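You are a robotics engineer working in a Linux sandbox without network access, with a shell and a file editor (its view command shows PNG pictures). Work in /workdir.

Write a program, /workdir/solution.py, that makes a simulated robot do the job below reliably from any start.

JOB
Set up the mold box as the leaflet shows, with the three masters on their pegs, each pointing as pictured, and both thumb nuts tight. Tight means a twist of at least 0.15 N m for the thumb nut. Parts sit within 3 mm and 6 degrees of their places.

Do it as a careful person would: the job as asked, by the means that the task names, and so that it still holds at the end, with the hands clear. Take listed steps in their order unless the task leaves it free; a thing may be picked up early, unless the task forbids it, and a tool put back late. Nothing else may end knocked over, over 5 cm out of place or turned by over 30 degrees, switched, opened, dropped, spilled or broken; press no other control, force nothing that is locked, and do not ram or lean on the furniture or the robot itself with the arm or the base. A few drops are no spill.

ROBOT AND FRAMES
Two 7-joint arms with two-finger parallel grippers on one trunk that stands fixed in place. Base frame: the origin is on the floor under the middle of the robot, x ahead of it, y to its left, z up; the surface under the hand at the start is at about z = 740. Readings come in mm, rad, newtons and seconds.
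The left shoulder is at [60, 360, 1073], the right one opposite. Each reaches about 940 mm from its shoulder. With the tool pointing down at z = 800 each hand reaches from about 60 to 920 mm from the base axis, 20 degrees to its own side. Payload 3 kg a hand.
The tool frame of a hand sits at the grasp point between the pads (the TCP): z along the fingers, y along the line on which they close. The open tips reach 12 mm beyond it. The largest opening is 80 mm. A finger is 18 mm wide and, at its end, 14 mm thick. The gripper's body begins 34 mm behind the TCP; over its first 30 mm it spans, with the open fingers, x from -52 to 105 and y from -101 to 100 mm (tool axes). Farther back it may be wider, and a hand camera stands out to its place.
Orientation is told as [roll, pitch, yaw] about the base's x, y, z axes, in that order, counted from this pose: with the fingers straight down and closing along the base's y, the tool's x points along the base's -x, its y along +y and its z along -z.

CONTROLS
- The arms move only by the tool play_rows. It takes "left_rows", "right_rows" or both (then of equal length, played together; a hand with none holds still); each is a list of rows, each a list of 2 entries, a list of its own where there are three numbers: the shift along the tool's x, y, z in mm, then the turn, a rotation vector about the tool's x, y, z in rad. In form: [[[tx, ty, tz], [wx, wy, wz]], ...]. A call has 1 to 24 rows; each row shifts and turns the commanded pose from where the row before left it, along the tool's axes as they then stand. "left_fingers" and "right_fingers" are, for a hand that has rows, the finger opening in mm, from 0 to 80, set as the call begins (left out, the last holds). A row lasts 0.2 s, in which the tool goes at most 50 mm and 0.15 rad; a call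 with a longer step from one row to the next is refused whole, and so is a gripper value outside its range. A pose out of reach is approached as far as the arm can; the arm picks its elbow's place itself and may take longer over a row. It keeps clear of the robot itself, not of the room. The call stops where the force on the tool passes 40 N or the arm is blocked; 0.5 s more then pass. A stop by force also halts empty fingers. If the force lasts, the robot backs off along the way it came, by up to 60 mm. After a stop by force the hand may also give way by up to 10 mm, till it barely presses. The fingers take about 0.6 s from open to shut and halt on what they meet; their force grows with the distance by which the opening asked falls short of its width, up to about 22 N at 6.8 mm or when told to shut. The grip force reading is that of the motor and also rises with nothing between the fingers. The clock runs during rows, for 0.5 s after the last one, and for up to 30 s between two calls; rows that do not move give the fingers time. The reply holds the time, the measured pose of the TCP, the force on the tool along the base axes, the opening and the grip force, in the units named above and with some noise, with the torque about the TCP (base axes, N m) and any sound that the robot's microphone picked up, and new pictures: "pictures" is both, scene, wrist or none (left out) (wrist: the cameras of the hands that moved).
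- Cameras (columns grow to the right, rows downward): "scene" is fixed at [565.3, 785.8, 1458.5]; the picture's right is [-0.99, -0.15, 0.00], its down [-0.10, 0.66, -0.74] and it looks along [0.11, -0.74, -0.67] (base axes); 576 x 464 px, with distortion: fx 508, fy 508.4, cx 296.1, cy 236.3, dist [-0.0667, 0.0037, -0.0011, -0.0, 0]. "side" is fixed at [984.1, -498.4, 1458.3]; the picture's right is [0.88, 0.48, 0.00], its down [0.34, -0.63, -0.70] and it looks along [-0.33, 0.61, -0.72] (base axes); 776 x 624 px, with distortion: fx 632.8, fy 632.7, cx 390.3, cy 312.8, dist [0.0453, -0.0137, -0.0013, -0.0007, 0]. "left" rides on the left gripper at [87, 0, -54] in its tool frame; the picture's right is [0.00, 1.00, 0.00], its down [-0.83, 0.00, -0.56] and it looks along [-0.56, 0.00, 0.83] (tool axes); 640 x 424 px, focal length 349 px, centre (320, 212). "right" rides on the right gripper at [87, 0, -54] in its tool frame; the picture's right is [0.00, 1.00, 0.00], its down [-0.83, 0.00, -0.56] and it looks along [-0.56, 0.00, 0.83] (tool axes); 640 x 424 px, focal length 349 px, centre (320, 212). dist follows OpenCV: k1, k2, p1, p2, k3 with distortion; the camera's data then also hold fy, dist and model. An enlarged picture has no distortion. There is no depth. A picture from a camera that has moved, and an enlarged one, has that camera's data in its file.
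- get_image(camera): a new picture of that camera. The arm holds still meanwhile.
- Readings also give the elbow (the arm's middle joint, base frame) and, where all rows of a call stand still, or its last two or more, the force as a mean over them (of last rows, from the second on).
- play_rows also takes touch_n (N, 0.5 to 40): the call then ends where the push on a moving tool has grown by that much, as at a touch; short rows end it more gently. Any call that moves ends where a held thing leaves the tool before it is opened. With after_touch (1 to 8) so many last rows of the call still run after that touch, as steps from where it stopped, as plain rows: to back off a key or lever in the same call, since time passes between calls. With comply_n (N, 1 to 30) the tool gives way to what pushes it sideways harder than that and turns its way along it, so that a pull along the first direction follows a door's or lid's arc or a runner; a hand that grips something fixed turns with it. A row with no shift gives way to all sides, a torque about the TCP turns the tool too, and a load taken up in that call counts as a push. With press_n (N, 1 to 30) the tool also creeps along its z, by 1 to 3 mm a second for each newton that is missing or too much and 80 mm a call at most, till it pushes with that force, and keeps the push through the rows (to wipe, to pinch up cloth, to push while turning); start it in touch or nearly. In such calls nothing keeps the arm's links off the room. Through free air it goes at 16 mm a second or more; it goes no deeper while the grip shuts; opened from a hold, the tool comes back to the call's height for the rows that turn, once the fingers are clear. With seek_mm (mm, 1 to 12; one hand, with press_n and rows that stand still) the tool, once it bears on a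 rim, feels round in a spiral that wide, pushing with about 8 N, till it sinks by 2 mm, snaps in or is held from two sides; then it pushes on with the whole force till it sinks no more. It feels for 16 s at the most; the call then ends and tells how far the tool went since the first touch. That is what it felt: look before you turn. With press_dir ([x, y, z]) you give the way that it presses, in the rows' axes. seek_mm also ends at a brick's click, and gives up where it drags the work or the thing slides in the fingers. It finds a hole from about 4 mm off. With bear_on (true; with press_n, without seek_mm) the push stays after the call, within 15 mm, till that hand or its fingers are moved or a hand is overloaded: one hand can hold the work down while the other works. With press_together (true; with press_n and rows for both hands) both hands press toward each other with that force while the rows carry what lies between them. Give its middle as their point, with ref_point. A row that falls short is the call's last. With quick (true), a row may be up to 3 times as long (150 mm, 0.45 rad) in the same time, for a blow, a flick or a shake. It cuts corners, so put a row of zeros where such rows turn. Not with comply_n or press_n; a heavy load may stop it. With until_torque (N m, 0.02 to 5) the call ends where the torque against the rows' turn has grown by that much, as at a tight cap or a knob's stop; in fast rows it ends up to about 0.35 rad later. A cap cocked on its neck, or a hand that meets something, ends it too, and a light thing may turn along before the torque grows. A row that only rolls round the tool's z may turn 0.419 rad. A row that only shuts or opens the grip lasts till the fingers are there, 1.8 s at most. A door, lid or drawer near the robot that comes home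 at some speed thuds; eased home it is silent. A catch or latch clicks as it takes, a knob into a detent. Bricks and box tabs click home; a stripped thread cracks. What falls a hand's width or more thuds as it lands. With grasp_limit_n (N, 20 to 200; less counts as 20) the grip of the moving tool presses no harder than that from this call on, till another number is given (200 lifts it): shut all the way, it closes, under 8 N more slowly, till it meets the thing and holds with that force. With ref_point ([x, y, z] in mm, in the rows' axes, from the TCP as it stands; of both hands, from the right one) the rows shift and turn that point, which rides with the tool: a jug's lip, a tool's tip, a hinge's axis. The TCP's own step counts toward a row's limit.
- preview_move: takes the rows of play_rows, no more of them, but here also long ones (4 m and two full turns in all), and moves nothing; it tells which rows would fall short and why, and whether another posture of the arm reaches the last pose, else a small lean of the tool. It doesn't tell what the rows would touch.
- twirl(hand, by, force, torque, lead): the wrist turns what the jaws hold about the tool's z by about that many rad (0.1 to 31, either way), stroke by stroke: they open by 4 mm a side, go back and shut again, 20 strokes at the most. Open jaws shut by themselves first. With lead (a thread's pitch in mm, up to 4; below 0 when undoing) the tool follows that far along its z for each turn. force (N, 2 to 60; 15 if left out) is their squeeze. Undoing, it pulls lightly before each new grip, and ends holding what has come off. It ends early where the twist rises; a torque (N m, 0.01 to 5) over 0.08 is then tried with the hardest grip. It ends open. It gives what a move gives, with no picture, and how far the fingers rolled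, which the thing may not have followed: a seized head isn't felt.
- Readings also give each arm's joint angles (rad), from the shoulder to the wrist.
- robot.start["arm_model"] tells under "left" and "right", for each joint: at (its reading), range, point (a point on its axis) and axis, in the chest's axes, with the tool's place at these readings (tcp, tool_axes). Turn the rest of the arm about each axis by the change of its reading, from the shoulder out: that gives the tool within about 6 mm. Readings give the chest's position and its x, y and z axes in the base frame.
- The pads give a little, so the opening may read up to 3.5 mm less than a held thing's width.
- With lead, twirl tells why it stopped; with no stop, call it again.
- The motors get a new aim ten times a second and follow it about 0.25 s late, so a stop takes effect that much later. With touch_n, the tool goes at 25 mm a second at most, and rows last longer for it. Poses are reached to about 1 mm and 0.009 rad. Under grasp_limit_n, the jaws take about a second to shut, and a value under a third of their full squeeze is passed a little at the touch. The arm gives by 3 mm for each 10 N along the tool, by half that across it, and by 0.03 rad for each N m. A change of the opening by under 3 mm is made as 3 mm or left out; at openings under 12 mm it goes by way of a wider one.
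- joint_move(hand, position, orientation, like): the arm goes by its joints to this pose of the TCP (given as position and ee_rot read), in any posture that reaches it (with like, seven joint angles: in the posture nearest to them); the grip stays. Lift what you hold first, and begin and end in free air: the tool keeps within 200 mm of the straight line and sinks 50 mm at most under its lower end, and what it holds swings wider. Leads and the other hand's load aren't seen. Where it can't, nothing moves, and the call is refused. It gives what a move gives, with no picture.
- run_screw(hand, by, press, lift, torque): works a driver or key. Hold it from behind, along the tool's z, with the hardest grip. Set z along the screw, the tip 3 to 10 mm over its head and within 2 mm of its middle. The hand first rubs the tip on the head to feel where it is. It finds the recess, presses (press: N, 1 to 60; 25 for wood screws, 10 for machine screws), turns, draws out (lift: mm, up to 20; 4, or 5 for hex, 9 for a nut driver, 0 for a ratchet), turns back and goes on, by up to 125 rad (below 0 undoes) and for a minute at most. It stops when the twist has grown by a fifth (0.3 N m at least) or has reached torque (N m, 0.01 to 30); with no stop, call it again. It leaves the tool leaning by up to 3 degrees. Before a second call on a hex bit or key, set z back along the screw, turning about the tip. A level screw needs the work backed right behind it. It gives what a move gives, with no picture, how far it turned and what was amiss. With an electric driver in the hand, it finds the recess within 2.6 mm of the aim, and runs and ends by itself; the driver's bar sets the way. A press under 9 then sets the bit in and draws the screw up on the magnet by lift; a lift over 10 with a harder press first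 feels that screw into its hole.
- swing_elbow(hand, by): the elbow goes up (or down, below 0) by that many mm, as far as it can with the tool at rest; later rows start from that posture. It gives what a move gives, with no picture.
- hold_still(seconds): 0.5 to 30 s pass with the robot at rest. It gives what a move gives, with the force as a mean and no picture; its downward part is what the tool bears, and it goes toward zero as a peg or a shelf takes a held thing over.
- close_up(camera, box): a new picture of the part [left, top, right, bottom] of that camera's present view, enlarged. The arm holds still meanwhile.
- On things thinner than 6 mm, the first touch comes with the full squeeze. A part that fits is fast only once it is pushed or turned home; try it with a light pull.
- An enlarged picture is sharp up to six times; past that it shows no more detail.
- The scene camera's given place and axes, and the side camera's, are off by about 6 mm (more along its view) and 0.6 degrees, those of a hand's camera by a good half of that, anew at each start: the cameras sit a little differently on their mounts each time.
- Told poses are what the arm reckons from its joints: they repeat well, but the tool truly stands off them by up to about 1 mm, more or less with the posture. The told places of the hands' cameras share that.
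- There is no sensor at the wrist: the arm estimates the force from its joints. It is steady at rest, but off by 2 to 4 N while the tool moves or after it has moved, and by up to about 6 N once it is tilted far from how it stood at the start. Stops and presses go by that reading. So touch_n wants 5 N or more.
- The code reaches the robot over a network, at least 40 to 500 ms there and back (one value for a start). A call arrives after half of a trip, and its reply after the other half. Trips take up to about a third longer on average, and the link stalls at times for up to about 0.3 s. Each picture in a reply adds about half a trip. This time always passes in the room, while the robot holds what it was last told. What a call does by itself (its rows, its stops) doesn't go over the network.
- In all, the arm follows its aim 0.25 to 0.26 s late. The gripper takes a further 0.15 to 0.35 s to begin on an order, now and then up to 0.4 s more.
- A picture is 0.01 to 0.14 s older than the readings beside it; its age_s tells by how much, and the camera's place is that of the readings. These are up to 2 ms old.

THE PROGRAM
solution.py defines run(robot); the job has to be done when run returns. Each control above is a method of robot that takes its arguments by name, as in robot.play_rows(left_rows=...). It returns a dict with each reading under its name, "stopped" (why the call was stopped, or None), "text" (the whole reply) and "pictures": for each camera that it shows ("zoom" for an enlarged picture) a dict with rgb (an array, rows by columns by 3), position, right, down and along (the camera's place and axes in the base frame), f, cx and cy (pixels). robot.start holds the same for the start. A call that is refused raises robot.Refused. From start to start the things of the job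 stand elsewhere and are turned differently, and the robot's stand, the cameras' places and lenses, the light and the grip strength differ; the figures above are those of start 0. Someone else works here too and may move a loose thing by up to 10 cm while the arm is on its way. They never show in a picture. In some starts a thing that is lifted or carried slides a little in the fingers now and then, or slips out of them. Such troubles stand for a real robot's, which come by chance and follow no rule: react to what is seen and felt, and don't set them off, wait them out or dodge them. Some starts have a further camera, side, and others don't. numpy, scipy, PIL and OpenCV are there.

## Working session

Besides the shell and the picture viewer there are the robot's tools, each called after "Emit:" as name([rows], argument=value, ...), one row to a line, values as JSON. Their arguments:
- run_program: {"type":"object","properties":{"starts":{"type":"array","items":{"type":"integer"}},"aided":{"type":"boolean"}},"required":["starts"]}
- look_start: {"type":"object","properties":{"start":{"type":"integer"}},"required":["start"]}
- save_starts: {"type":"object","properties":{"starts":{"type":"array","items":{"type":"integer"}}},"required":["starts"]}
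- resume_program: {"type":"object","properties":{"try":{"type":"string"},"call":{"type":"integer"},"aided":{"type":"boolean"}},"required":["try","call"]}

Start 0 reads:
clock: 0.0
left_position: [570.5, 213.7, 1076.1]
left_ee_rot: [0.0, 0.0, 0.0]
left_force: [0.0, 0.0, 0.0]
left_wrist_torque: [0.0, 0.0, 0.0]
left_gripper_width: 80.0
left_grip_force: 0.0
left_joint angles: [0.195, -0.052, 0.082, 2.117, 0.003, 1.077, 0.276]
left_elbow: [122.9, 341.1, 1393.0]
right_position: [499.8, -166.9, 1071.4]
right_ee_rot: [0.0, 0.0, 0.0]
right_force: [0.0, 0.0, 0.0]
right_wrist_torque: [0.0, 0.0, 0.0]
right_gripper_width: 80.0
right_grip_force: 0.0
right_joint angles: [0.307, -0.199, 0.103, 2.293, 0.023, 1.047, 0.396]
right_elbow: [74.2, -347.0, 1398.8]
chest position: [-0.1, -0.2, 1072.9]
chest axes: [[1.0, -0.0002, 0.0], [0.0002, 1.0, 0.0], [0.0, 0.0, 1.0]]
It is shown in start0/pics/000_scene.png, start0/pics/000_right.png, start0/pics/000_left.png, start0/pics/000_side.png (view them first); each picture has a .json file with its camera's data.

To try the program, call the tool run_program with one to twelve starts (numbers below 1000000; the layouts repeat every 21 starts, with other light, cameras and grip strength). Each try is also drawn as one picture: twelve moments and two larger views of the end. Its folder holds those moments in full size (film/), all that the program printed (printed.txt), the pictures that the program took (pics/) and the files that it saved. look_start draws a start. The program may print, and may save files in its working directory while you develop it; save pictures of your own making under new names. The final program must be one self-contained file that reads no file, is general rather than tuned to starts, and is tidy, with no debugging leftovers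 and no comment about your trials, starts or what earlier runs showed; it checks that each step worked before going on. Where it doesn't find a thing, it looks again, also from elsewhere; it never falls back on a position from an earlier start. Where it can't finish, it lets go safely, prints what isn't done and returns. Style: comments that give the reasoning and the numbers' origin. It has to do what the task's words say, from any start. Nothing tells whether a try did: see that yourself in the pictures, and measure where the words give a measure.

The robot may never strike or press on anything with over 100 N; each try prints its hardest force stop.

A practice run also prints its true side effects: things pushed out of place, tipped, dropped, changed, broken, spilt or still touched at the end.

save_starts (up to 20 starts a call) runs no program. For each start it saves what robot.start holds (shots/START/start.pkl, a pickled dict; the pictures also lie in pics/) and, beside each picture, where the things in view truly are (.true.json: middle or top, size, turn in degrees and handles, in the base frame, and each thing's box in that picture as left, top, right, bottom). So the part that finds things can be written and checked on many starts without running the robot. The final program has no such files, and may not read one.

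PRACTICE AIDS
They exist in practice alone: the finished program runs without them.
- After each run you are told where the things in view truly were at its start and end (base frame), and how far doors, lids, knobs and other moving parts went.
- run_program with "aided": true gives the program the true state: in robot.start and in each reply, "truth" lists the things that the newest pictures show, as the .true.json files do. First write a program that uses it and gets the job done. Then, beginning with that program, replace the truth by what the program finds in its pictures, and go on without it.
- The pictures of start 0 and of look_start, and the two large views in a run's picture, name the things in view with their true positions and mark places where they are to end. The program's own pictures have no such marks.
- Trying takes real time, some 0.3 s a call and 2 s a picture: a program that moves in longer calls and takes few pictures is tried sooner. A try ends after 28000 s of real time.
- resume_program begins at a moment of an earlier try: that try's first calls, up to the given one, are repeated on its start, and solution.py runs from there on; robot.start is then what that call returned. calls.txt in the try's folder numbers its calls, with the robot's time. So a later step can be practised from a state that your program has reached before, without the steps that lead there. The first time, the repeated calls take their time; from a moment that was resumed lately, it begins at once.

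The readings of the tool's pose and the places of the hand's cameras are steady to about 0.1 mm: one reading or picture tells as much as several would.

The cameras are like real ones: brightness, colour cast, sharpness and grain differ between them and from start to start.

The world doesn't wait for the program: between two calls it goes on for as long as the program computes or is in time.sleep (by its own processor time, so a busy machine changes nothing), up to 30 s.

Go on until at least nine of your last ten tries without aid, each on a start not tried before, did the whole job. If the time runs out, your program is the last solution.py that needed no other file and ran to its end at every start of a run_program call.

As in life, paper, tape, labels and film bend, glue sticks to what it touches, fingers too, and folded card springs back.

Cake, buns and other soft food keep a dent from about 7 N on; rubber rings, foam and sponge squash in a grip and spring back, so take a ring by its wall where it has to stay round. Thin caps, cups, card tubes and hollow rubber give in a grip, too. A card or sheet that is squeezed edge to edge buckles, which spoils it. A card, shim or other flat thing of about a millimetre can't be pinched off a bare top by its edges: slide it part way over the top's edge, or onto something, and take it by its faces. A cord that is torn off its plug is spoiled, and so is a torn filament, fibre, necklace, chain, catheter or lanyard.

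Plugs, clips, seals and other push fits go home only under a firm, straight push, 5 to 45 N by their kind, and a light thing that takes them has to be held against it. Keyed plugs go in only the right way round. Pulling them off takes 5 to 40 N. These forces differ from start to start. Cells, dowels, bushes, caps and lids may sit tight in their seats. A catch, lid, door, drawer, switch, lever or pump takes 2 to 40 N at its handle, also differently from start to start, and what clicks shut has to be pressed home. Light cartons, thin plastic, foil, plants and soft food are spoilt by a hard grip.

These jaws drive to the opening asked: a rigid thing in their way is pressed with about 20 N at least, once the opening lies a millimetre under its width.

```bash
cd /workdir; ls -laR . | head -60; nproc; free -g; python3 -c "import cv2, numpy, scipy, PIL; print(cv2.__version__, numpy.__version__, scipy.__version__, PIL.__version__)"
```

```text
.:
total 16
drwxr-xr-x  4 agent agent 4096 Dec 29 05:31 .
drwxr-xr-x 22 root  root  4096 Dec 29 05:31 ..
drwxr-xr-x  2 agent agent 4096 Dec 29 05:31 pics
drwxr-xr-x  3 agent agent 4096 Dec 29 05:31 start0

./pics:
total 8
drwxr-xr-x 2 agent agent 4096 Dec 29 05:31 .
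drwxr-xr-x 4 agent agent 4096 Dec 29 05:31 ..

./start0:
total 12
drwxr-xr-x 3 agent agent 4096 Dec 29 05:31 .
drwxr-xr-x 4 agent agent 4096 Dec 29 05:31 ..
drwxr-xr-x 2 agent agent 4096 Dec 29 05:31 pics

./start0/pics:
total 1708
drwxr-xr-x 2 agent agent   4096 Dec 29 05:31 .
drwxr-xr-x 3 agent agent   4096 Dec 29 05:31 ..
-rw-r--r-- 1 agent agent    192 Jan  1  1970 000_left.json
-rw-r--r-- 1 agent agent 316611 Jan  1  1970 000_left.png
-rw-r--r-- 1 agent agent    194 Jan  1  1970 000_right.json
-rw-r--r-- 1 agent agent 345777 Jan  1  1970 000_right.png
-rw-r--r-- 1 agent agent    273 Jan  1  1970 000_scene.json
-rw-r--r-- 1 agent agent 411194 Jan  1  1970 000_scene.png
-rw-r--r-- 1 agent agent    275 Jan  1  1970 000_side.json
-rw-r--r-- 1 agent agent 641131 Jan  1  1970 000_side.png
2
               total        used        free      shared  buff/cache   available
Mem:               3           0           3           0           0           3
Swap:              0           0           0
4.12.0 2.3.5 1.16.1 12.3.0
```

View /workdir/start0/pics/000_scene.png

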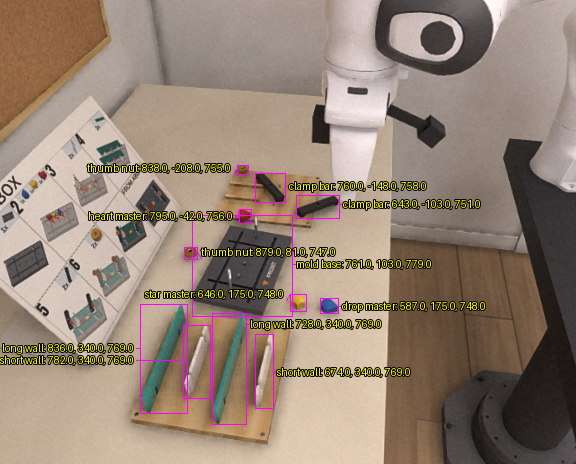

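View /workdir/start0/pics/000_side.png

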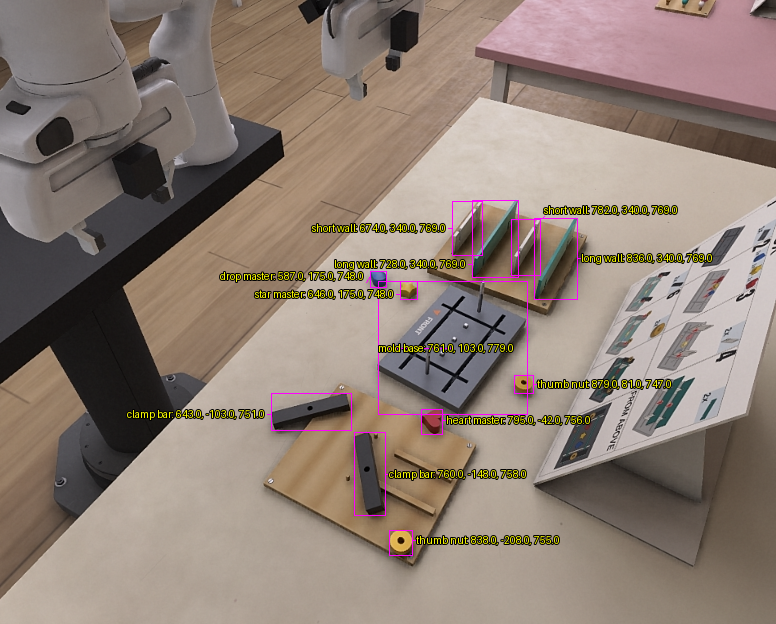

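View /workdir/start0/pics/000_left.png

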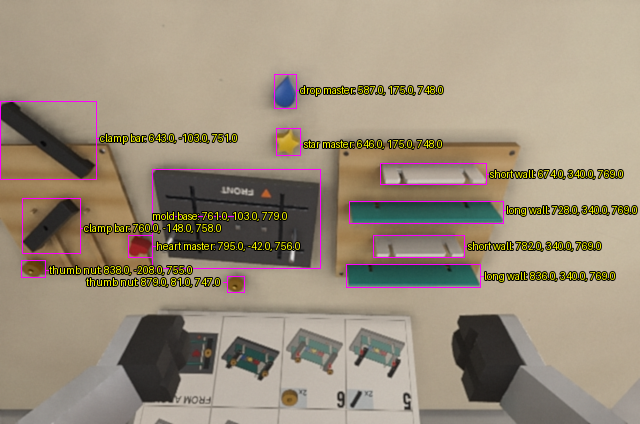

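View /workdir/start0/pics/000_right.png

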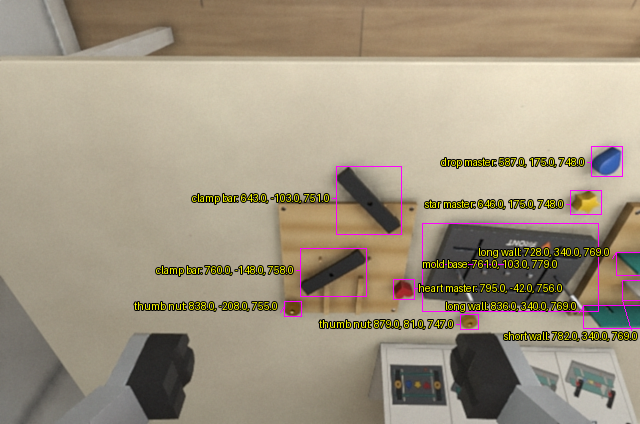

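Emit:
save_starts(starts=[0,1,2,3,4,5,6,7,8,9,10,11,12,13,14,15,16,17,18,19])

```text
shots/0: start.pkl, pics/000_scene.true.json, pics/000_right.true.json, pics/000_left.true.json, pics/000_side.true.json
shots/1: start.pkl, pics/000_scene.true.json, pics/000_right.true.json, pics/000_left.true.json, pics/000_side.true.json
shots/2: start.pkl, pics/000_scene.true.json, pics/000_right.true.json, pics/000_left.true.json, pics/000_side.true.json
shots/3: start.pkl, pics/000_scene.true.json, pics/000_right.true.json, pics/000_left.true.json, pics/000_side.true.json
shots/4: start.pkl, pics/000_scene.true.json, pics/000_right.true.json, pics/000_left.true.json, pics/000_side.true.json
shots/5: start.pkl, pics/000_scene.true.json, pics/000_right.true.json, pics/000_left.true.json, pics/000_side.true.json
shots/6: start.pkl, pics/000_scene.true.json, pics/000_right.true.json, pics/000_left.true.json, pics/000_side.true.json
shots/7: start.pkl, pics/000_scene.true.json, pics/000_right.true.json, pics/000_left.true.json, pics/000_side.true.json
shots/8: start.pkl, pics/000_scene.true.json, pics/000_right.true.json, pics/000_left.true.json, pics/000_side.true.json
shots/9: start.pkl, pics/000_scene.true.json, pics/000_right.true.json, pics/000_left.true.json, pics/000_side.true.json
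shots/10: start.pkl, pics/000_scene.true.json, pics/000_right.true.json, pics/000_left.true.json, pics/000_side.true.json
shots/11: start.pkl, pics/000_scene.true.json, pics/000_right.true.json, pics/000_left.true.json, pics/000_side.true.json
shots/12: start.pkl, pics/000_scene.true.json, pics/000_right.true.json, pics/000_left.true.json, pics/000_side.true.json
shots/13: start.pkl, pics/000_scene.true.json, pics/000_right.true.json, pics/000_left.true.json, pics/000_side.true.json
shots/14: start.pkl, pics/000_scene.true.json, pics/000_right.true.json, pics/000_left.true.json, pics/000_side.true.json
shots/15: start.pkl, pics/000_scene.true.json, pics/000_right.true.json, pics/000_left.true.json, pics/000_side.true.json
shots/16: start.pkl, pics/000_scene.true.json, pics/000_right.true.json, pics/000_left.true.json, pics/000_side.true.json
shots/17: start.pkl, pics/000_scene.true.json, pics/000_right.true.json, pics/000_left.true.json, pics/000_side.true.json
shots/18: start.pkl, pics/000_scene.true.json, pics/000_right.true.json, pics/000_left.true.json, pics/000_side.true.json
shots/19: start.pkl, pics/000_scene.true.json, pics/000_right.true.json, pics/000_left.true.json, pics/000_side.true.json
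```

```bash
cd /workdir; cat start0/pics/*.json; ls -R | head -60
```

```text
{"position": [484.6, 213.6, 1129.5], "right": [0.002, 1.0, 0.0016], "down": [0.8264, -0.0026, 0.5631], "along": [0.5631, 0.0002, -0.8264], "f": 349.1, "cx": 320.0, "cy": 212.0, "age_s": 0.026}{"position": [413.0, -167.2, 1123.5], "right": [0.0019, 1.0, 0.0008], "down": [0.8257, -0.002, 0.5642], "along": [0.5642, -0.0005, -0.8257], "f": 349.1, "cx": 320.0, "cy": 212.0, "age_s": 0.041}{"position": [565.3, 785.8, 1458.5], "right": [-0.9889, -0.1488, 0.0], "down": [-0.0994, 0.6609, -0.7438], "along": [0.1107, -0.7356, -0.6684], "f": 508.0, "cx": 296.1, "cy": 236.3, "fy": 508.4, "dist": [-0.0667, 0.0037, -0.0011, -0.0, 0], "model": "radial", "age_s": 0.02}{"position": [984.1, -498.4, 1458.3], "right": [0.8784, 0.478, 0.0], "down": [0.3425, -0.6294, -0.6976], "along": [-0.3334, 0.6127, -0.7165], "f": 632.8, "cx": 390.3, "cy": 312.8, "fy": 632.7, "dist": [0.0453, -0.0137, -0.0013, -0.0007, 0], "model": "radial", "age_s": 0.034}.:
pics
shots
start0

./pics:

./shots:
0
1
10
11
12
13
14
15
16
17
18
19
2
3
4
5
6
7
8
9

./shots/0:
pics
start.pkl

./shots/0/pics:
000_left.json
000_left.png
000_left.true.json
000_right.json
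000_right.png
000_right.true.json
000_scene.json
000_scene.png
000_scene.true.json
000_side.json
000_side.png
000_side.true.json

./shots/1:
pics
start.pkl

./shots/1/pics:
000_left.json
000_left.png
000_left.true.json
000_right.json
000_right.png
000_right.true.json
000_scene.json
000_scene.png
```

```bash
cd /workdir; cat shots/0/pics/000_side.true.json; echo; python3 -c "
import pickle
d=pickle.load(open('shots/0/start.pkl','rb'))
for k,v in d.items():
    if k=='pictures':
        for c,p in v.items(): print(c,{a:(b if a!='rgb' else b.shape) for a,b in p.items()})
    else: print(k,':',v)
"
```

```text
{"time_s": 0.0, "things": [{"name": "mold base", "centre": [761.0, 103.0, 779.0], "size": [204.0, 136.0, 79.0], "yaw": -96.0, "tilt": 0, "foot_top_z": [740.0, 819.0], "box": [378, 281, 527, 414]}, {"name": "heart master", "centre": [795.0, -42.0, 756.0], "size": [28.0, 25.0, 16.0], "yaw": -73.0, "tilt": 0, "foot_top_z": [748.0, 764.0], "box": [421, 409, 442, 434]}, {"name": "star master", "centre": [646.0, 175.0, 748.0], "size": [28.0, 27.0, 16.0], "yaw": 4.0, "tilt": 0, "foot_top_z": [740.0, 756.0], "box": [400, 281, 417, 299]}, {"name": "drop master", "centre": [587.0, 175.0, 748.0], "size": [23.0, 32.0, 16.0], "yaw": 78.0, "tilt": 0, "foot_top_z": [740.0, 756.0], "box": [370, 271, 386, 287]}, {"name": "short wall", "centre": [674.0, 340.0, 769.0], "size": [110.0, 5.0, 48.0], "yaw": -90.0, "tilt": 0, "foot_top_z": [745.0, 793.0], "box": [452, 201, 482, 255]}, {"name": "long wall", "centre": [728.0, 340.0, 769.0], "size": [180.0, 5.0, 48.0], "yaw": -90.0, "tilt": 0, "foot_top_z": [745.0, 793.0], "box": [472, 200, 518, 277]}, {"name": "clamp bar", "centre": [760.0, -148.0, 758.0], "size": [104.0, 20.0, 14.0], "yaw": -51.0, "tilt": 18, "foot_top_z": [748.0, 767.0], "box":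 [354, 432, 385, 515]}, {"name": "short wall", "centre": [782.0, 340.0, 769.0], "size": [110.0, 5.0, 48.0], "yaw": -90.0, "tilt": 0, "foot_top_z": [745.0, 793.0], "box": [511, 219, 540, 275]}, {"name": "long wall", "centre": [836.0, 340.0, 769.0], "size": [180.0, 5.0, 48.0], "yaw": -90.0, "tilt": 0, "foot_top_z": [745.0, 793.0], "box": [534, 218, 577, 299]}, {"name": "clamp bar", "centre": [643.0, -103.0, 751.0], "size": [104.0, 20.0, 14.0], "yaw": -137.0, "tilt": 5, "foot_top_z": [740.0, 763.0], "box": [271, 393, 351, 430]}, {"name": "thumb nut", "centre": [838.0, -208.0, 755.0], "size": [25.0, 25.0, 14.0], "yaw": -38.0, "tilt": 0, "foot_top_z": [748.0, 762.0], "box": [389, 530, 412, 555]}, {"name": "thumb nut", "centre": [879.0, 81.0, 747.0], "size": [25.0, 25.0, 14.0], "yaw": 65.0, "tilt": 0, "foot_top_z": [740.0, 754.0], "box": [514, 375, 533, 393]}]}
stopped : None
text : clock: 0.0
left_position: [570.5, 213.7, 1076.1]
left_ee_rot: [0.0, 0.0, 0.0]
left_force: [0.0, 0.0, 0.0]
left_wrist_torque: [0.0, 0.0, 0.0]
left_gripper_width: 80.0
left_grip_force: 0.0
left_joint angles: [0.195, -0.052, 0.082, 2.117, 0.003, 1.077, 0.276]
left_elbow: [122.9, 341.1, 1393.0]
right_position: [499.8, -166.9, 1071.4]
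right_ee_rot: [0.0, 0.0, 0.0]
right_force: [0.0, 0.0, 0.0]
right_wrist_torque: [0.0, 0.0, 0.0]
right_gripper_width: 80.0
right_grip_force: 0.0
right_joint angles: [0.307, -0.199, 0.103, 2.293, 0.023, 1.047, 0.396]
right_elbow: [74.2, -347.0, 1398.8]
chest position: [-0.1, -0.2, 1072.9]
chest axes: [[1.0, -0.0002, 0.0], [0.0002, 1.0, 0.0], [0.0, 0.0, 1.0]]
clock : 0.0
left_position : [570.5, 213.7, 1076.1]
left_ee_rot : [0.0, 0.0, 0.0]
left_force : [0.0, 0.0, 0.0]
left_wrist_torque : [0.0, 0.0, 0.0]
left_gripper_width : 80.0
left_grip_force : 0.0
left_joint angles : [0.195, -0.052, 0.082, 2.117, 0.003, 1.077, 0.276]
left_elbow : [122.9, 341.1, 1393.0]
right_position : [499.8, -166.9, 1071.4]
right_ee_rot : [0.0, 0.0, 0.0]
right_force : [0.0, 0.0, 0.0]
right_wrist_torque : [0.0, 0.0, 0.0]
right_gripper_width : 80.0
right_grip_force : 0.0
right_joint angles : [0.307, -0.199, 0.103, 2.293, 0.023, 1.047, 0.396]
right_elbow : [74.2, -347.0, 1398.8]
chest position : [-0.1, -0.2, 1072.9]
chest axes : [[1.0, -0.0002, 0.0], [0.0002, 1.0, 0.0], [0.0, 0.0, 1.0]]
scene {'position': array([ 565.3,  785.8, 1458.5]), 'right': array([-0.9889, -0.1488,  0.    ]), 'down': array([-0.0994,  0.6609, -0.7438]), 'along': array([ 0.1107, -0.7356, -0.6684]), 'f': 508.0, 'cx': 296.1, 'cy': 236.3, 'fy': 508.4, 'dist': array([-0.0667,  0.0037, -0.0011, -0.    ,  0.    ]), 'model': 'radial', 'age_s': 0.02, 'rgb': (464, 576, 3)}
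right {'position': array([ 413. , -167.2, 1123.5]), 'right': array([1.9e-03, 1.0e+00, 8.0e-04]), 'down': array([ 0.8257, -0.002 ,  0.5642]), 'along': array([ 5.642e-01, -5.000e-04, -8.257e-01]), 'f': 349.1, 'cx': 320.0, 'cy': 212.0, 'age_s': 0.041, 'rgb': (424, 640, 3)}
left {'position': array([ 484.6,  213.6, 1129.5]), 'right': array([0.002 , 1.    , 0.0016]), 'down': array([ 0.8264, -0.0026,  0.5631]), 'along': array([ 5.631e-01,  2.000e-04, -8.264e-01]), 'f': 349.1, 'cx': 320.0, 'cy': 212.0, 'age_s': 0.026, 'rgb': (424, 640, 3)}
side {'position': array([ 984.1, -498.4, 1458.3]), 'right': array([0.8784, 0.478 , 0.    ]), 'down': array([ 0.3425, -0.6294, -0.6976]), 'along': array([-0.3334,  0.6127, -0.7165]), 'f': 632.8, 'cx': 390.3, 'cy': 312.8, 'fy': 632.7, 'dist': array([ 0.0453, -0.0137, -0.0013, -0.0007,  0.    ]), 'model': 'radial', 'age_s': 0.034, 'rgb': (624, 776, 3)}
arm_model : {'left': {'at': [0.19565, -0.05149, 0.08221, 2.11674, 0.00419, 1.07669, 0.27559], 'range': [[-2.86234, 2.86234], [-1.72788, 1.72788], [-2.86234, 2.86234], [0.10472, 3.03687], [-2.86234, 2.86234], [-0.57596, 3.12414], [-3.64774, 2.07694]], 'point': [[60.0, 360.0, 0.0], [60.0, 360.0, 0.0], [44.0, 363.2, 315.6], [123.3, 340.6, 319.8], [486.1, 237.6, 210.2], [486.1, 237.6, 210.2], [570.7, 213.7, 103.1]], 'axis': [[0.0, 0.0, -1.0], [0.1945, 0.9809, 0.0], [0.0505, -0.01, -0.9987], [0.2743, 0.9616, 0.0042], [-0.847, 0.2395, 0.4746], [0.2723, 0.9622, 0.0005], [0.0003, -0.0006, 1.0]], 'slides': [False, False, False, False, False, False, False], 'tcp': [570.7, 213.7, 3.1], 'tool_axes': [[-1.0, 0.0002, 0.0003], [0.0002, 1.0, 0.0006], [-0.0003, 0.0006, -1.0]]}, 'right': {'at': [0.30718, -0.19984, 0.10228, 2.29319, 0.02286, 1.04667, 0.39619], 'range': [[-2.86234, 2.86234], [-1.72788, 1.72788], [-2.86234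, 2.86234], [0.10472, 3.03687], [-2.86234, 2.86234], [-0.57596, 3.12414], [-3.64774, 2.07694]], 'point': [[60.0, -360.0, 0.0], [60.0, -360.0, 0.0], [0.2, -379.0, 309.7], [74.3, -346.6, 326.0], [418.5, -200.7, 205.5], [418.5, -200.7, 205.5], [499.8, -166.8, 98.5]], 'axis': [[0.0, 0.0, 1.0], [-0.3023, 0.9532, 0.0], [-0.1892, -0.06, 0.9801], [-0.3961, 0.918, -0.0203], [0.7992, 0.3338, -0.4999], [-0.3857, 0.9226, -0.0005], [0.0008, -0.0002, -1.0]], 'slides': [False, False, False, False, False, False, False], 'tcp': [499.9, -166.9, -1.5], 'tool_axes': [[-1.0, 0.0001, -0.0008], [0.0001, 1.0, -0.0002], [0.0008, -0.0002, -1.0]]}}
```

Emit:
save_starts(starts=[20,21,22,23,24,25,26,27,28,29,30,31,32,33,34,35,36,37,38,39])

```text
shots/20: start.pkl, pics/000_scene.true.json, pics/000_right.true.json, pics/000_left.true.json, pics/000_side.true.json
shots/21: start.pkl, pics/000_scene.true.json, pics/000_right.true.json, pics/000_left.true.json, pics/000_side.true.json
shots/22: start.pkl, pics/000_scene.true.json, pics/000_right.true.json, pics/000_left.true.json, pics/000_side.true.json
shots/23: start.pkl, pics/000_scene.true.json, pics/000_right.true.json, pics/000_left.true.json, pics/000_side.true.json
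shots/24: start.pkl, pics/000_scene.true.json, pics/000_right.true.json, pics/000_left.true.json, pics/000_side.true.json
shots/25: start.pkl, pics/000_scene.true.json, pics/000_right.true.json, pics/000_left.true.json, pics/000_side.true.json
shots/26: start.pkl, pics/000_scene.true.json, pics/000_right.true.json, pics/000_left.true.json, pics/000_side.true.json
shots/27: start.pkl, pics/000_scene.true.json, pics/000_right.true.json, pics/000_left.true.json, pics/000_side.true.json
shots/28: start.pkl, pics/000_scene.true.json, pics/000_right.true.json, pics/000_left.true.json, pics/000_side.true.json
shots/29: start.pkl, pics/000_scene.true.json, pics/000_right.true.json, pics/000_left.true.json, pics/000_side.true.json
shots/30: start.pkl, pics/000_scene.true.json, pics/000_right.true.json, pics/000_left.true.json, pics/000_side.true.json
shots/31: start.pkl, pics/000_scene.true.json, pics/000_right.true.json, pics/000_left.true.json, pics/000_side.true.json
shots/32: start.pkl, pics/000_scene.true.json, pics/000_right.true.json, pics/000_left.true.json, pics/000_side.true.json
shots/33: start.pkl, pics/000_scene.true.json, pics/000_right.true.json, pics/000_left.true.json, pics/000_side.true.json
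shots/34: start.pkl, pics/000_scene.true.json, pics/000_right.true.json, pics/000_left.true.json, pics/000_side.true.json
shots/35: start.pkl, pics/000_scene.true.json, pics/000_right.true.json, pics/000_left.true.json, pics/000_side.true.json
shots/36: start.pkl, pics/000_scene.true.json, pics/000_right.true.json, pics/000_left.true.json, pics/000_side.true.json
shots/37: start.pkl, pics/000_scene.true.json, pics/000_right.true.json, pics/000_left.true.json, pics/000_side.true.json
shots/38: start.pkl, pics/000_scene.true.json, pics/000_right.true.json, pics/000_left.true.json, pics/000_side.true.json
shots/39: start.pkl, pics/000_scene.true.json, pics/000_right.true.json, pics/000_left.true.json, pics/000_side.true.json
```

```bash
mkdir -p /workdir/tmp; cd /workdir; cat > tmp/mont.py <<'E'
import sys, cv2, numpy as np
def mont(files, cols, out, w=None, labels=None):
    ims=[cv2.imread(f) if isinstance(f,str) else f for f in files]
    if w: ims=[cv2.resize(i,(w,int(i.shape[0]*w/i.shape[1])),interpolation=cv2.INTER_AREA if w<i.shape[1] else cv2.INTER_CUBIC) for i in ims]
    H=max(i.shape[0] for i in ims); W=max(i.shape[1] for i in ims)
    rows=(len(ims)+cols-1)//cols
    o=np.zeros((rows*H,cols*W,3),np.uint8)
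    for k,i in enumerate(ims):
        o[k//cols*H:k//cols*H+i.shape[0],k%cols*W:k%cols*W+i.shape[1]]=i
        if labels: cv2.putText(o,str(labels[k]),(k%cols*W+4,k//cols*H+16),0,0.5,(0,0,255),2)
    cv2.imwrite(out,o)
if __name__=='__main__':
    import os
    fs=sys.argv[4:]
    mont(fs,int(sys.argv[2]),sys.argv[1],int(sys.argv[3]) or None,[os.path.basename(f) for f in fs])
E
python3 -c "
import sys; sys.path.insert(0,'tmp')
from mont import mont
mont([f'shots/{i}/pics/000_side.png' for i in range(1,10)],3,'tmp/m1.png',620,list(range(1,10)))
mont([f'shots/{i}/pics/000_side.png' for i in range(10,22)],4,'tmp/m2.png',480,list(range(10,22)))
"
python3 - <<'E'
import json
for s in range(0,23):
    d=json.load(open(f'/workdir/shots/{s}/pics/000_side.true.json'))
    print(s,' | '.join(f"{t['name'].split()[0][:5]} {t['centre'][0]:.0f},{t['centre'][1]:.0f},{t['centre'][2]:.0f} y{t['yaw']:.0f}"+(f" T{t['tilt']}" if t['tilt'] else '') for t in d['things']))
E
```

```text
0 mold 761,103,779 y-96 | heart 795,-42,756 y-73 | star 646,175,748 y4 | drop 587,175,748 y78 | short 674,340,769 y-90 | long 728,340,769 y-90 | clamp 760,-148,758 y-51 T18 | short 782,340,769 y-90 | long 836,340,769 y-90 | clamp 643,-103,751 y-137 T5 | thumb 838,-208,755 y-38 | thumb 879,81,747 y65
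1 mold 608,104,779 y142 | heart 480,-87,748 y144 | star 812,20,748 y123 | drop 771,-261,748 y-61 | short 624,340,769 y-90 | long 678,340,769 y-90 | clamp 752,-164,759 y38 T5 | short 732,340,769 y-90 | long 786,340,769 y-90 | clamp 603,-238,750 y-67 T18 | thumb 660,-127,755 y-124 | thumb 606,-74,755 y-70
2 mold 742,201,779 y104 | heart 889,-55,748 y-6 | star 563,251,748 y146 | drop 590,94,748 y50 | short 674,440,769 y-90 | long 728,440,769 y-90 | clamp 714,-144,747 y-14 | short 782,440,769 y-90 | long 836,440,769 y-90 | clamp 900,195,747 y90 | thumb 528,-14,747 y-54 | thumb 724,-28,755 y-163
3 mold 643,49,779 y6 | heart 546,-238,748 y-67 | star 640,-300,748 y20 | drop 700,-83,754 y-149 T24 | short 624,290,769 y-90 | long 678,290,769 y-90 | clamp 664,-147,758 y169 T16 | short 732,290,769 y-90 | long 786,290,769 y-90 | clamp 815,-274,750 y-164 T17 | thumb 509,-177,747 y-28 | thumb 856,-218,747 y158
4 mold 772,129,779 y-5 | heart 723,-62,756 y0 | star 771,18,748 y-114 | drop 747,-274,748 y87 | short 674,340,769 y-90 | long 728,340,769 y-90 | clamp 736,-141,755 y-122 | short 782,340,769 y-90 | long 836,340,769 y-90 | clamp 596,-173,747 y42 | thumb 577,19,747 y-67 | thumb 646,-24,747 y-46
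5 mold 831,151,779 y-76 | heart 652,131,748 y-68 | star 588,140,748 y83 | drop 863,-156,756 y-64 | short 724,390,769 y-90 | long 778,390,769 y-90 | clamp 802,-206,751 y-77 T5 | short 832,390,769 y-90 | long 886,390,769 y-90 | clamp 722,-228,747 y-65 | thumb 685,206,747 y-139 | thumb 620,-52,747 y94
6 mold 638,187,779 y173 | heart 823,-184,748 y32 | star 814,172,748 y-38 | drop 627,-246,748 y-139 | short 624,390,769 y-90 | long 678,390,769 y-90 | clamp 774,-35,758 y144 T4 | short 732,390,769 y-90 | long 786,390,769 y-90 | clamp 546,26,747 y143 | thumb 673,-89,755 y-65 | thumb 591,-154,748 y-18 T12
7 mold 752,104,779 y83 | heart 715,-44,756 y-58 | star 527,47,748 y21 | drop 640,-132,752 y147 T31 | short 674,340,769 y-90 | long 728,340,769 y-90 | clamp 593,-222,747 y104 | short 782,340,769 y-90 | long 836,340,769 y-90 | clamp 688,-274,747 y-118 | thumb 636,-4,747 y-4 | thumb 697,-137,755 y41
8 mold 633,127,779 y-38 | heart 884,-133,748 y-169 | star 626,-82,756 y123 | drop 474,54,748 y115 | short 624,390,769 y-90 | long 678,390,769 y-90 | clamp 564,-199,747 y-121 | short 732,390,769 y-90 | long 786,390,769 y-90 | clamp 670,-175,751 y-118 T5 | thumb 680,-86,755 y-87 | thumb 833,51,747 y-114
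9 mold 735,210,779 y101 | heart 799,52,756 y22 | star 565,208,748 y-23 | drop 561,126,748 y-153 | short 674,440,769 y-90 | long 728,440,769 y-90 | clamp 730,-181,747 y0 | short 782,440,769 y-90 | long 836,440,769 y-90 | clamp 870,-111,751 y134 T5 | thumb 716,17,755 y-101 | thumb 743,-138,747 y28
10 mold 562,49,779 y-63 | heart 836,-1,748 y-43 | star 726,-317,748 y69 | drop 717,-251,756 y84 | short 624,290,769 y-90 | long 678,290,769 y-90 | clamp 570,-230,747 y-104 | short 732,290,769 y-90 | long 786,290,769 y-90 | clamp 751,-127,756 y81 T7 | thumb 686,-188,755 y-159 | thumb 801,98,747 y133 | leafl 986,31,873 y-93
11 mold 601,190,779 y60 | heart 851,-146,748 y-78 | star 730,-38,756 y-163 | drop 544,-8,748 y-41 | short 624,440,769 y-90 | long 678,440,769 y-90 | clamp 831,187,747 y90 | short 732,440,769 y-90 | long 786,440,769 y-90 | clamp 753,-146,751 y54 T5 | thumb 812,89,747 y70 | thumb 644,-52,755 y176
12 mold 741,210,779 y-85 | heart 776,-130,752 y67 T28 | star 555,107,748 y-56 | drop 582,170,748 y53 | short 624,440,769 y-90 | long 678,440,769 y-90 | clamp 547,-131,747 y154 | short 732,440,769 y-90 | long 786,440,769 y-90 | clamp 531,27,747 y133 | thumb 812,64,750 y-159 T51 | thumb 870,-106,747 y34
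13 mold 785,21,779 y173 | heart 623,-259,748 y-161 | star 567,-208,748 y110 | drop 692,-136,756 y-100 | short 674,290,769 y-90 | long 728,290,769 y-90 | clamp 586,-104,747 y-142 | short 782,290,769 y-90 | long 836,290,769 y-90 | clamp 892,-240,747 y89 | thumb 715,-202,755 y-27 | thumb 600,112,747 y110
14 mold 529,310,779 y-91 | heart 578,-74,753 y85 T90 | star 664,197,748 y170 | drop 714,-215,748 y56 | short 624,390,769 y-90 | long 678,390,769 y-90 | clamp 749,64,747 y74 | short 732,390,769 y-90 | long 786,390,769 y-90 | clamp 579,68,747 y-10 | thumb 826,-160,747 y142 | thumb 544,-60,747 y167
15 mold 700,63,779 y-84 | heart 695,-94,756 y-96 | star 848,-310,748 y106 | drop 492,-146,748 y6 | short 624,290,769 y-90 | long 678,290,769 y-90 | clamp 553,35,747 y156 | short 732,290,769 y-90 | long 786,290,769 y-90 | clamp 780,-142,758 y81 T4 | thumb 848,16,747 y167 | thumb 711,-204,755 y-132
16 mold 590,180,779 y-13 | heart 767,57,756 y-116 | star 871,-51,748 y48 | drop 818,0,753 y179 T30 | short 624,440,769 y-90 | long 678,440,769 y-90 | clamp 563,-4,747 y95 | short 732,440,769 y-90 | long 786,440,769 y-90 | clamp 677,-143,751 y47 T5 | thumb 705,-24,755 y73 | thumb 766,108,747 y-156
17 mold 747,86,779 y167 | heart 524,-3,748 y-15 | star 627,-202,756 y-40 | drop 552,-226,748 y-48 | short 624,340,769 y-90 | long 678,340,769 y-90 | clamp 796,-56,752 y-26 T4 | short 732,340,769 y-90 | long 786,340,769 y-90 | clamp 691,-150,758 y-90 T3 | thumb 695,-273,747 y-156 | thumb 635,-122,755 y-65
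18 mold 738,11,779 y116 | heart 714,-190,756 y96 | star 501,-164,748 y10 | drop 744,-316,756 y-113 | short 624,240,769 y-90 | long 678,240,769 y-90 | clamp 528,-243,747 y-2 | short 732,240,769 y-90 | long 786,240,769 y-90 | clamp 530,-61,747 y48 | thumb 620,-406,747 y116 | thumb 855,-266,747 y19
19 mold 618,199,779 y-171 | heart 525,-102,748 y124 | star 532,314,748 y-10 | drop 526,7,748 y139 | short 624,440,769 y-90 | long 678,440,769 y-90 | clamp 701,-161,751 y51 T5 | short 732,440,769 y-90 | long 786,440,769 y-90 | clamp 793,201,747 y-78 | thumb 772,110,747 y79 | thumb 719,34,755 y42
20 mold 692,104,779 y-107 | heart 484,-88,748 y-170 | star 833,149,748 y-169 | drop 840,27,748 y158 | short 624,340,769 y-90 | long 678,340,769 y-90 | clamp 593,-194,751 y68 T5 | short 732,340,769 y-90 | long 786,340,769 y-90 | clamp 685,-110,758 y-106 T3 | thumb 754,-124,755 y50 | thumb 509,137,747 y-122
21 mold 761,103,779 y-96 | heart 795,-42,756 y-73 | star 646,175,748 y4 | drop 587,175,748 y78 | short 674,340,769 y-90 | long 728,340,769 y-90 | clamp 760,-148,758 y-51 T18 | short 782,340,769 y-90 | long 836,340,769 y-90 | clamp 643,-103,751 y-137 T5 | thumb 838,-208,755 y-38 | thumb 879,81,747 y65
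22 mold 608,104,779 y142 | heart 479,-87,748 y144 | star 812,20,748 y123 | drop 771,-261,748 y-61 | short 624,340,769 y-90 | long 678,340,769 y-90 | clamp 752,-164,759 y38 T5 | short 732,340,769 y-90 | long 786,340,769 y-90 | clamp 603,-238,750 y-67 T18 | thumb 660,-127,755 y-124 | thumb 605,-74,755 y-70
```

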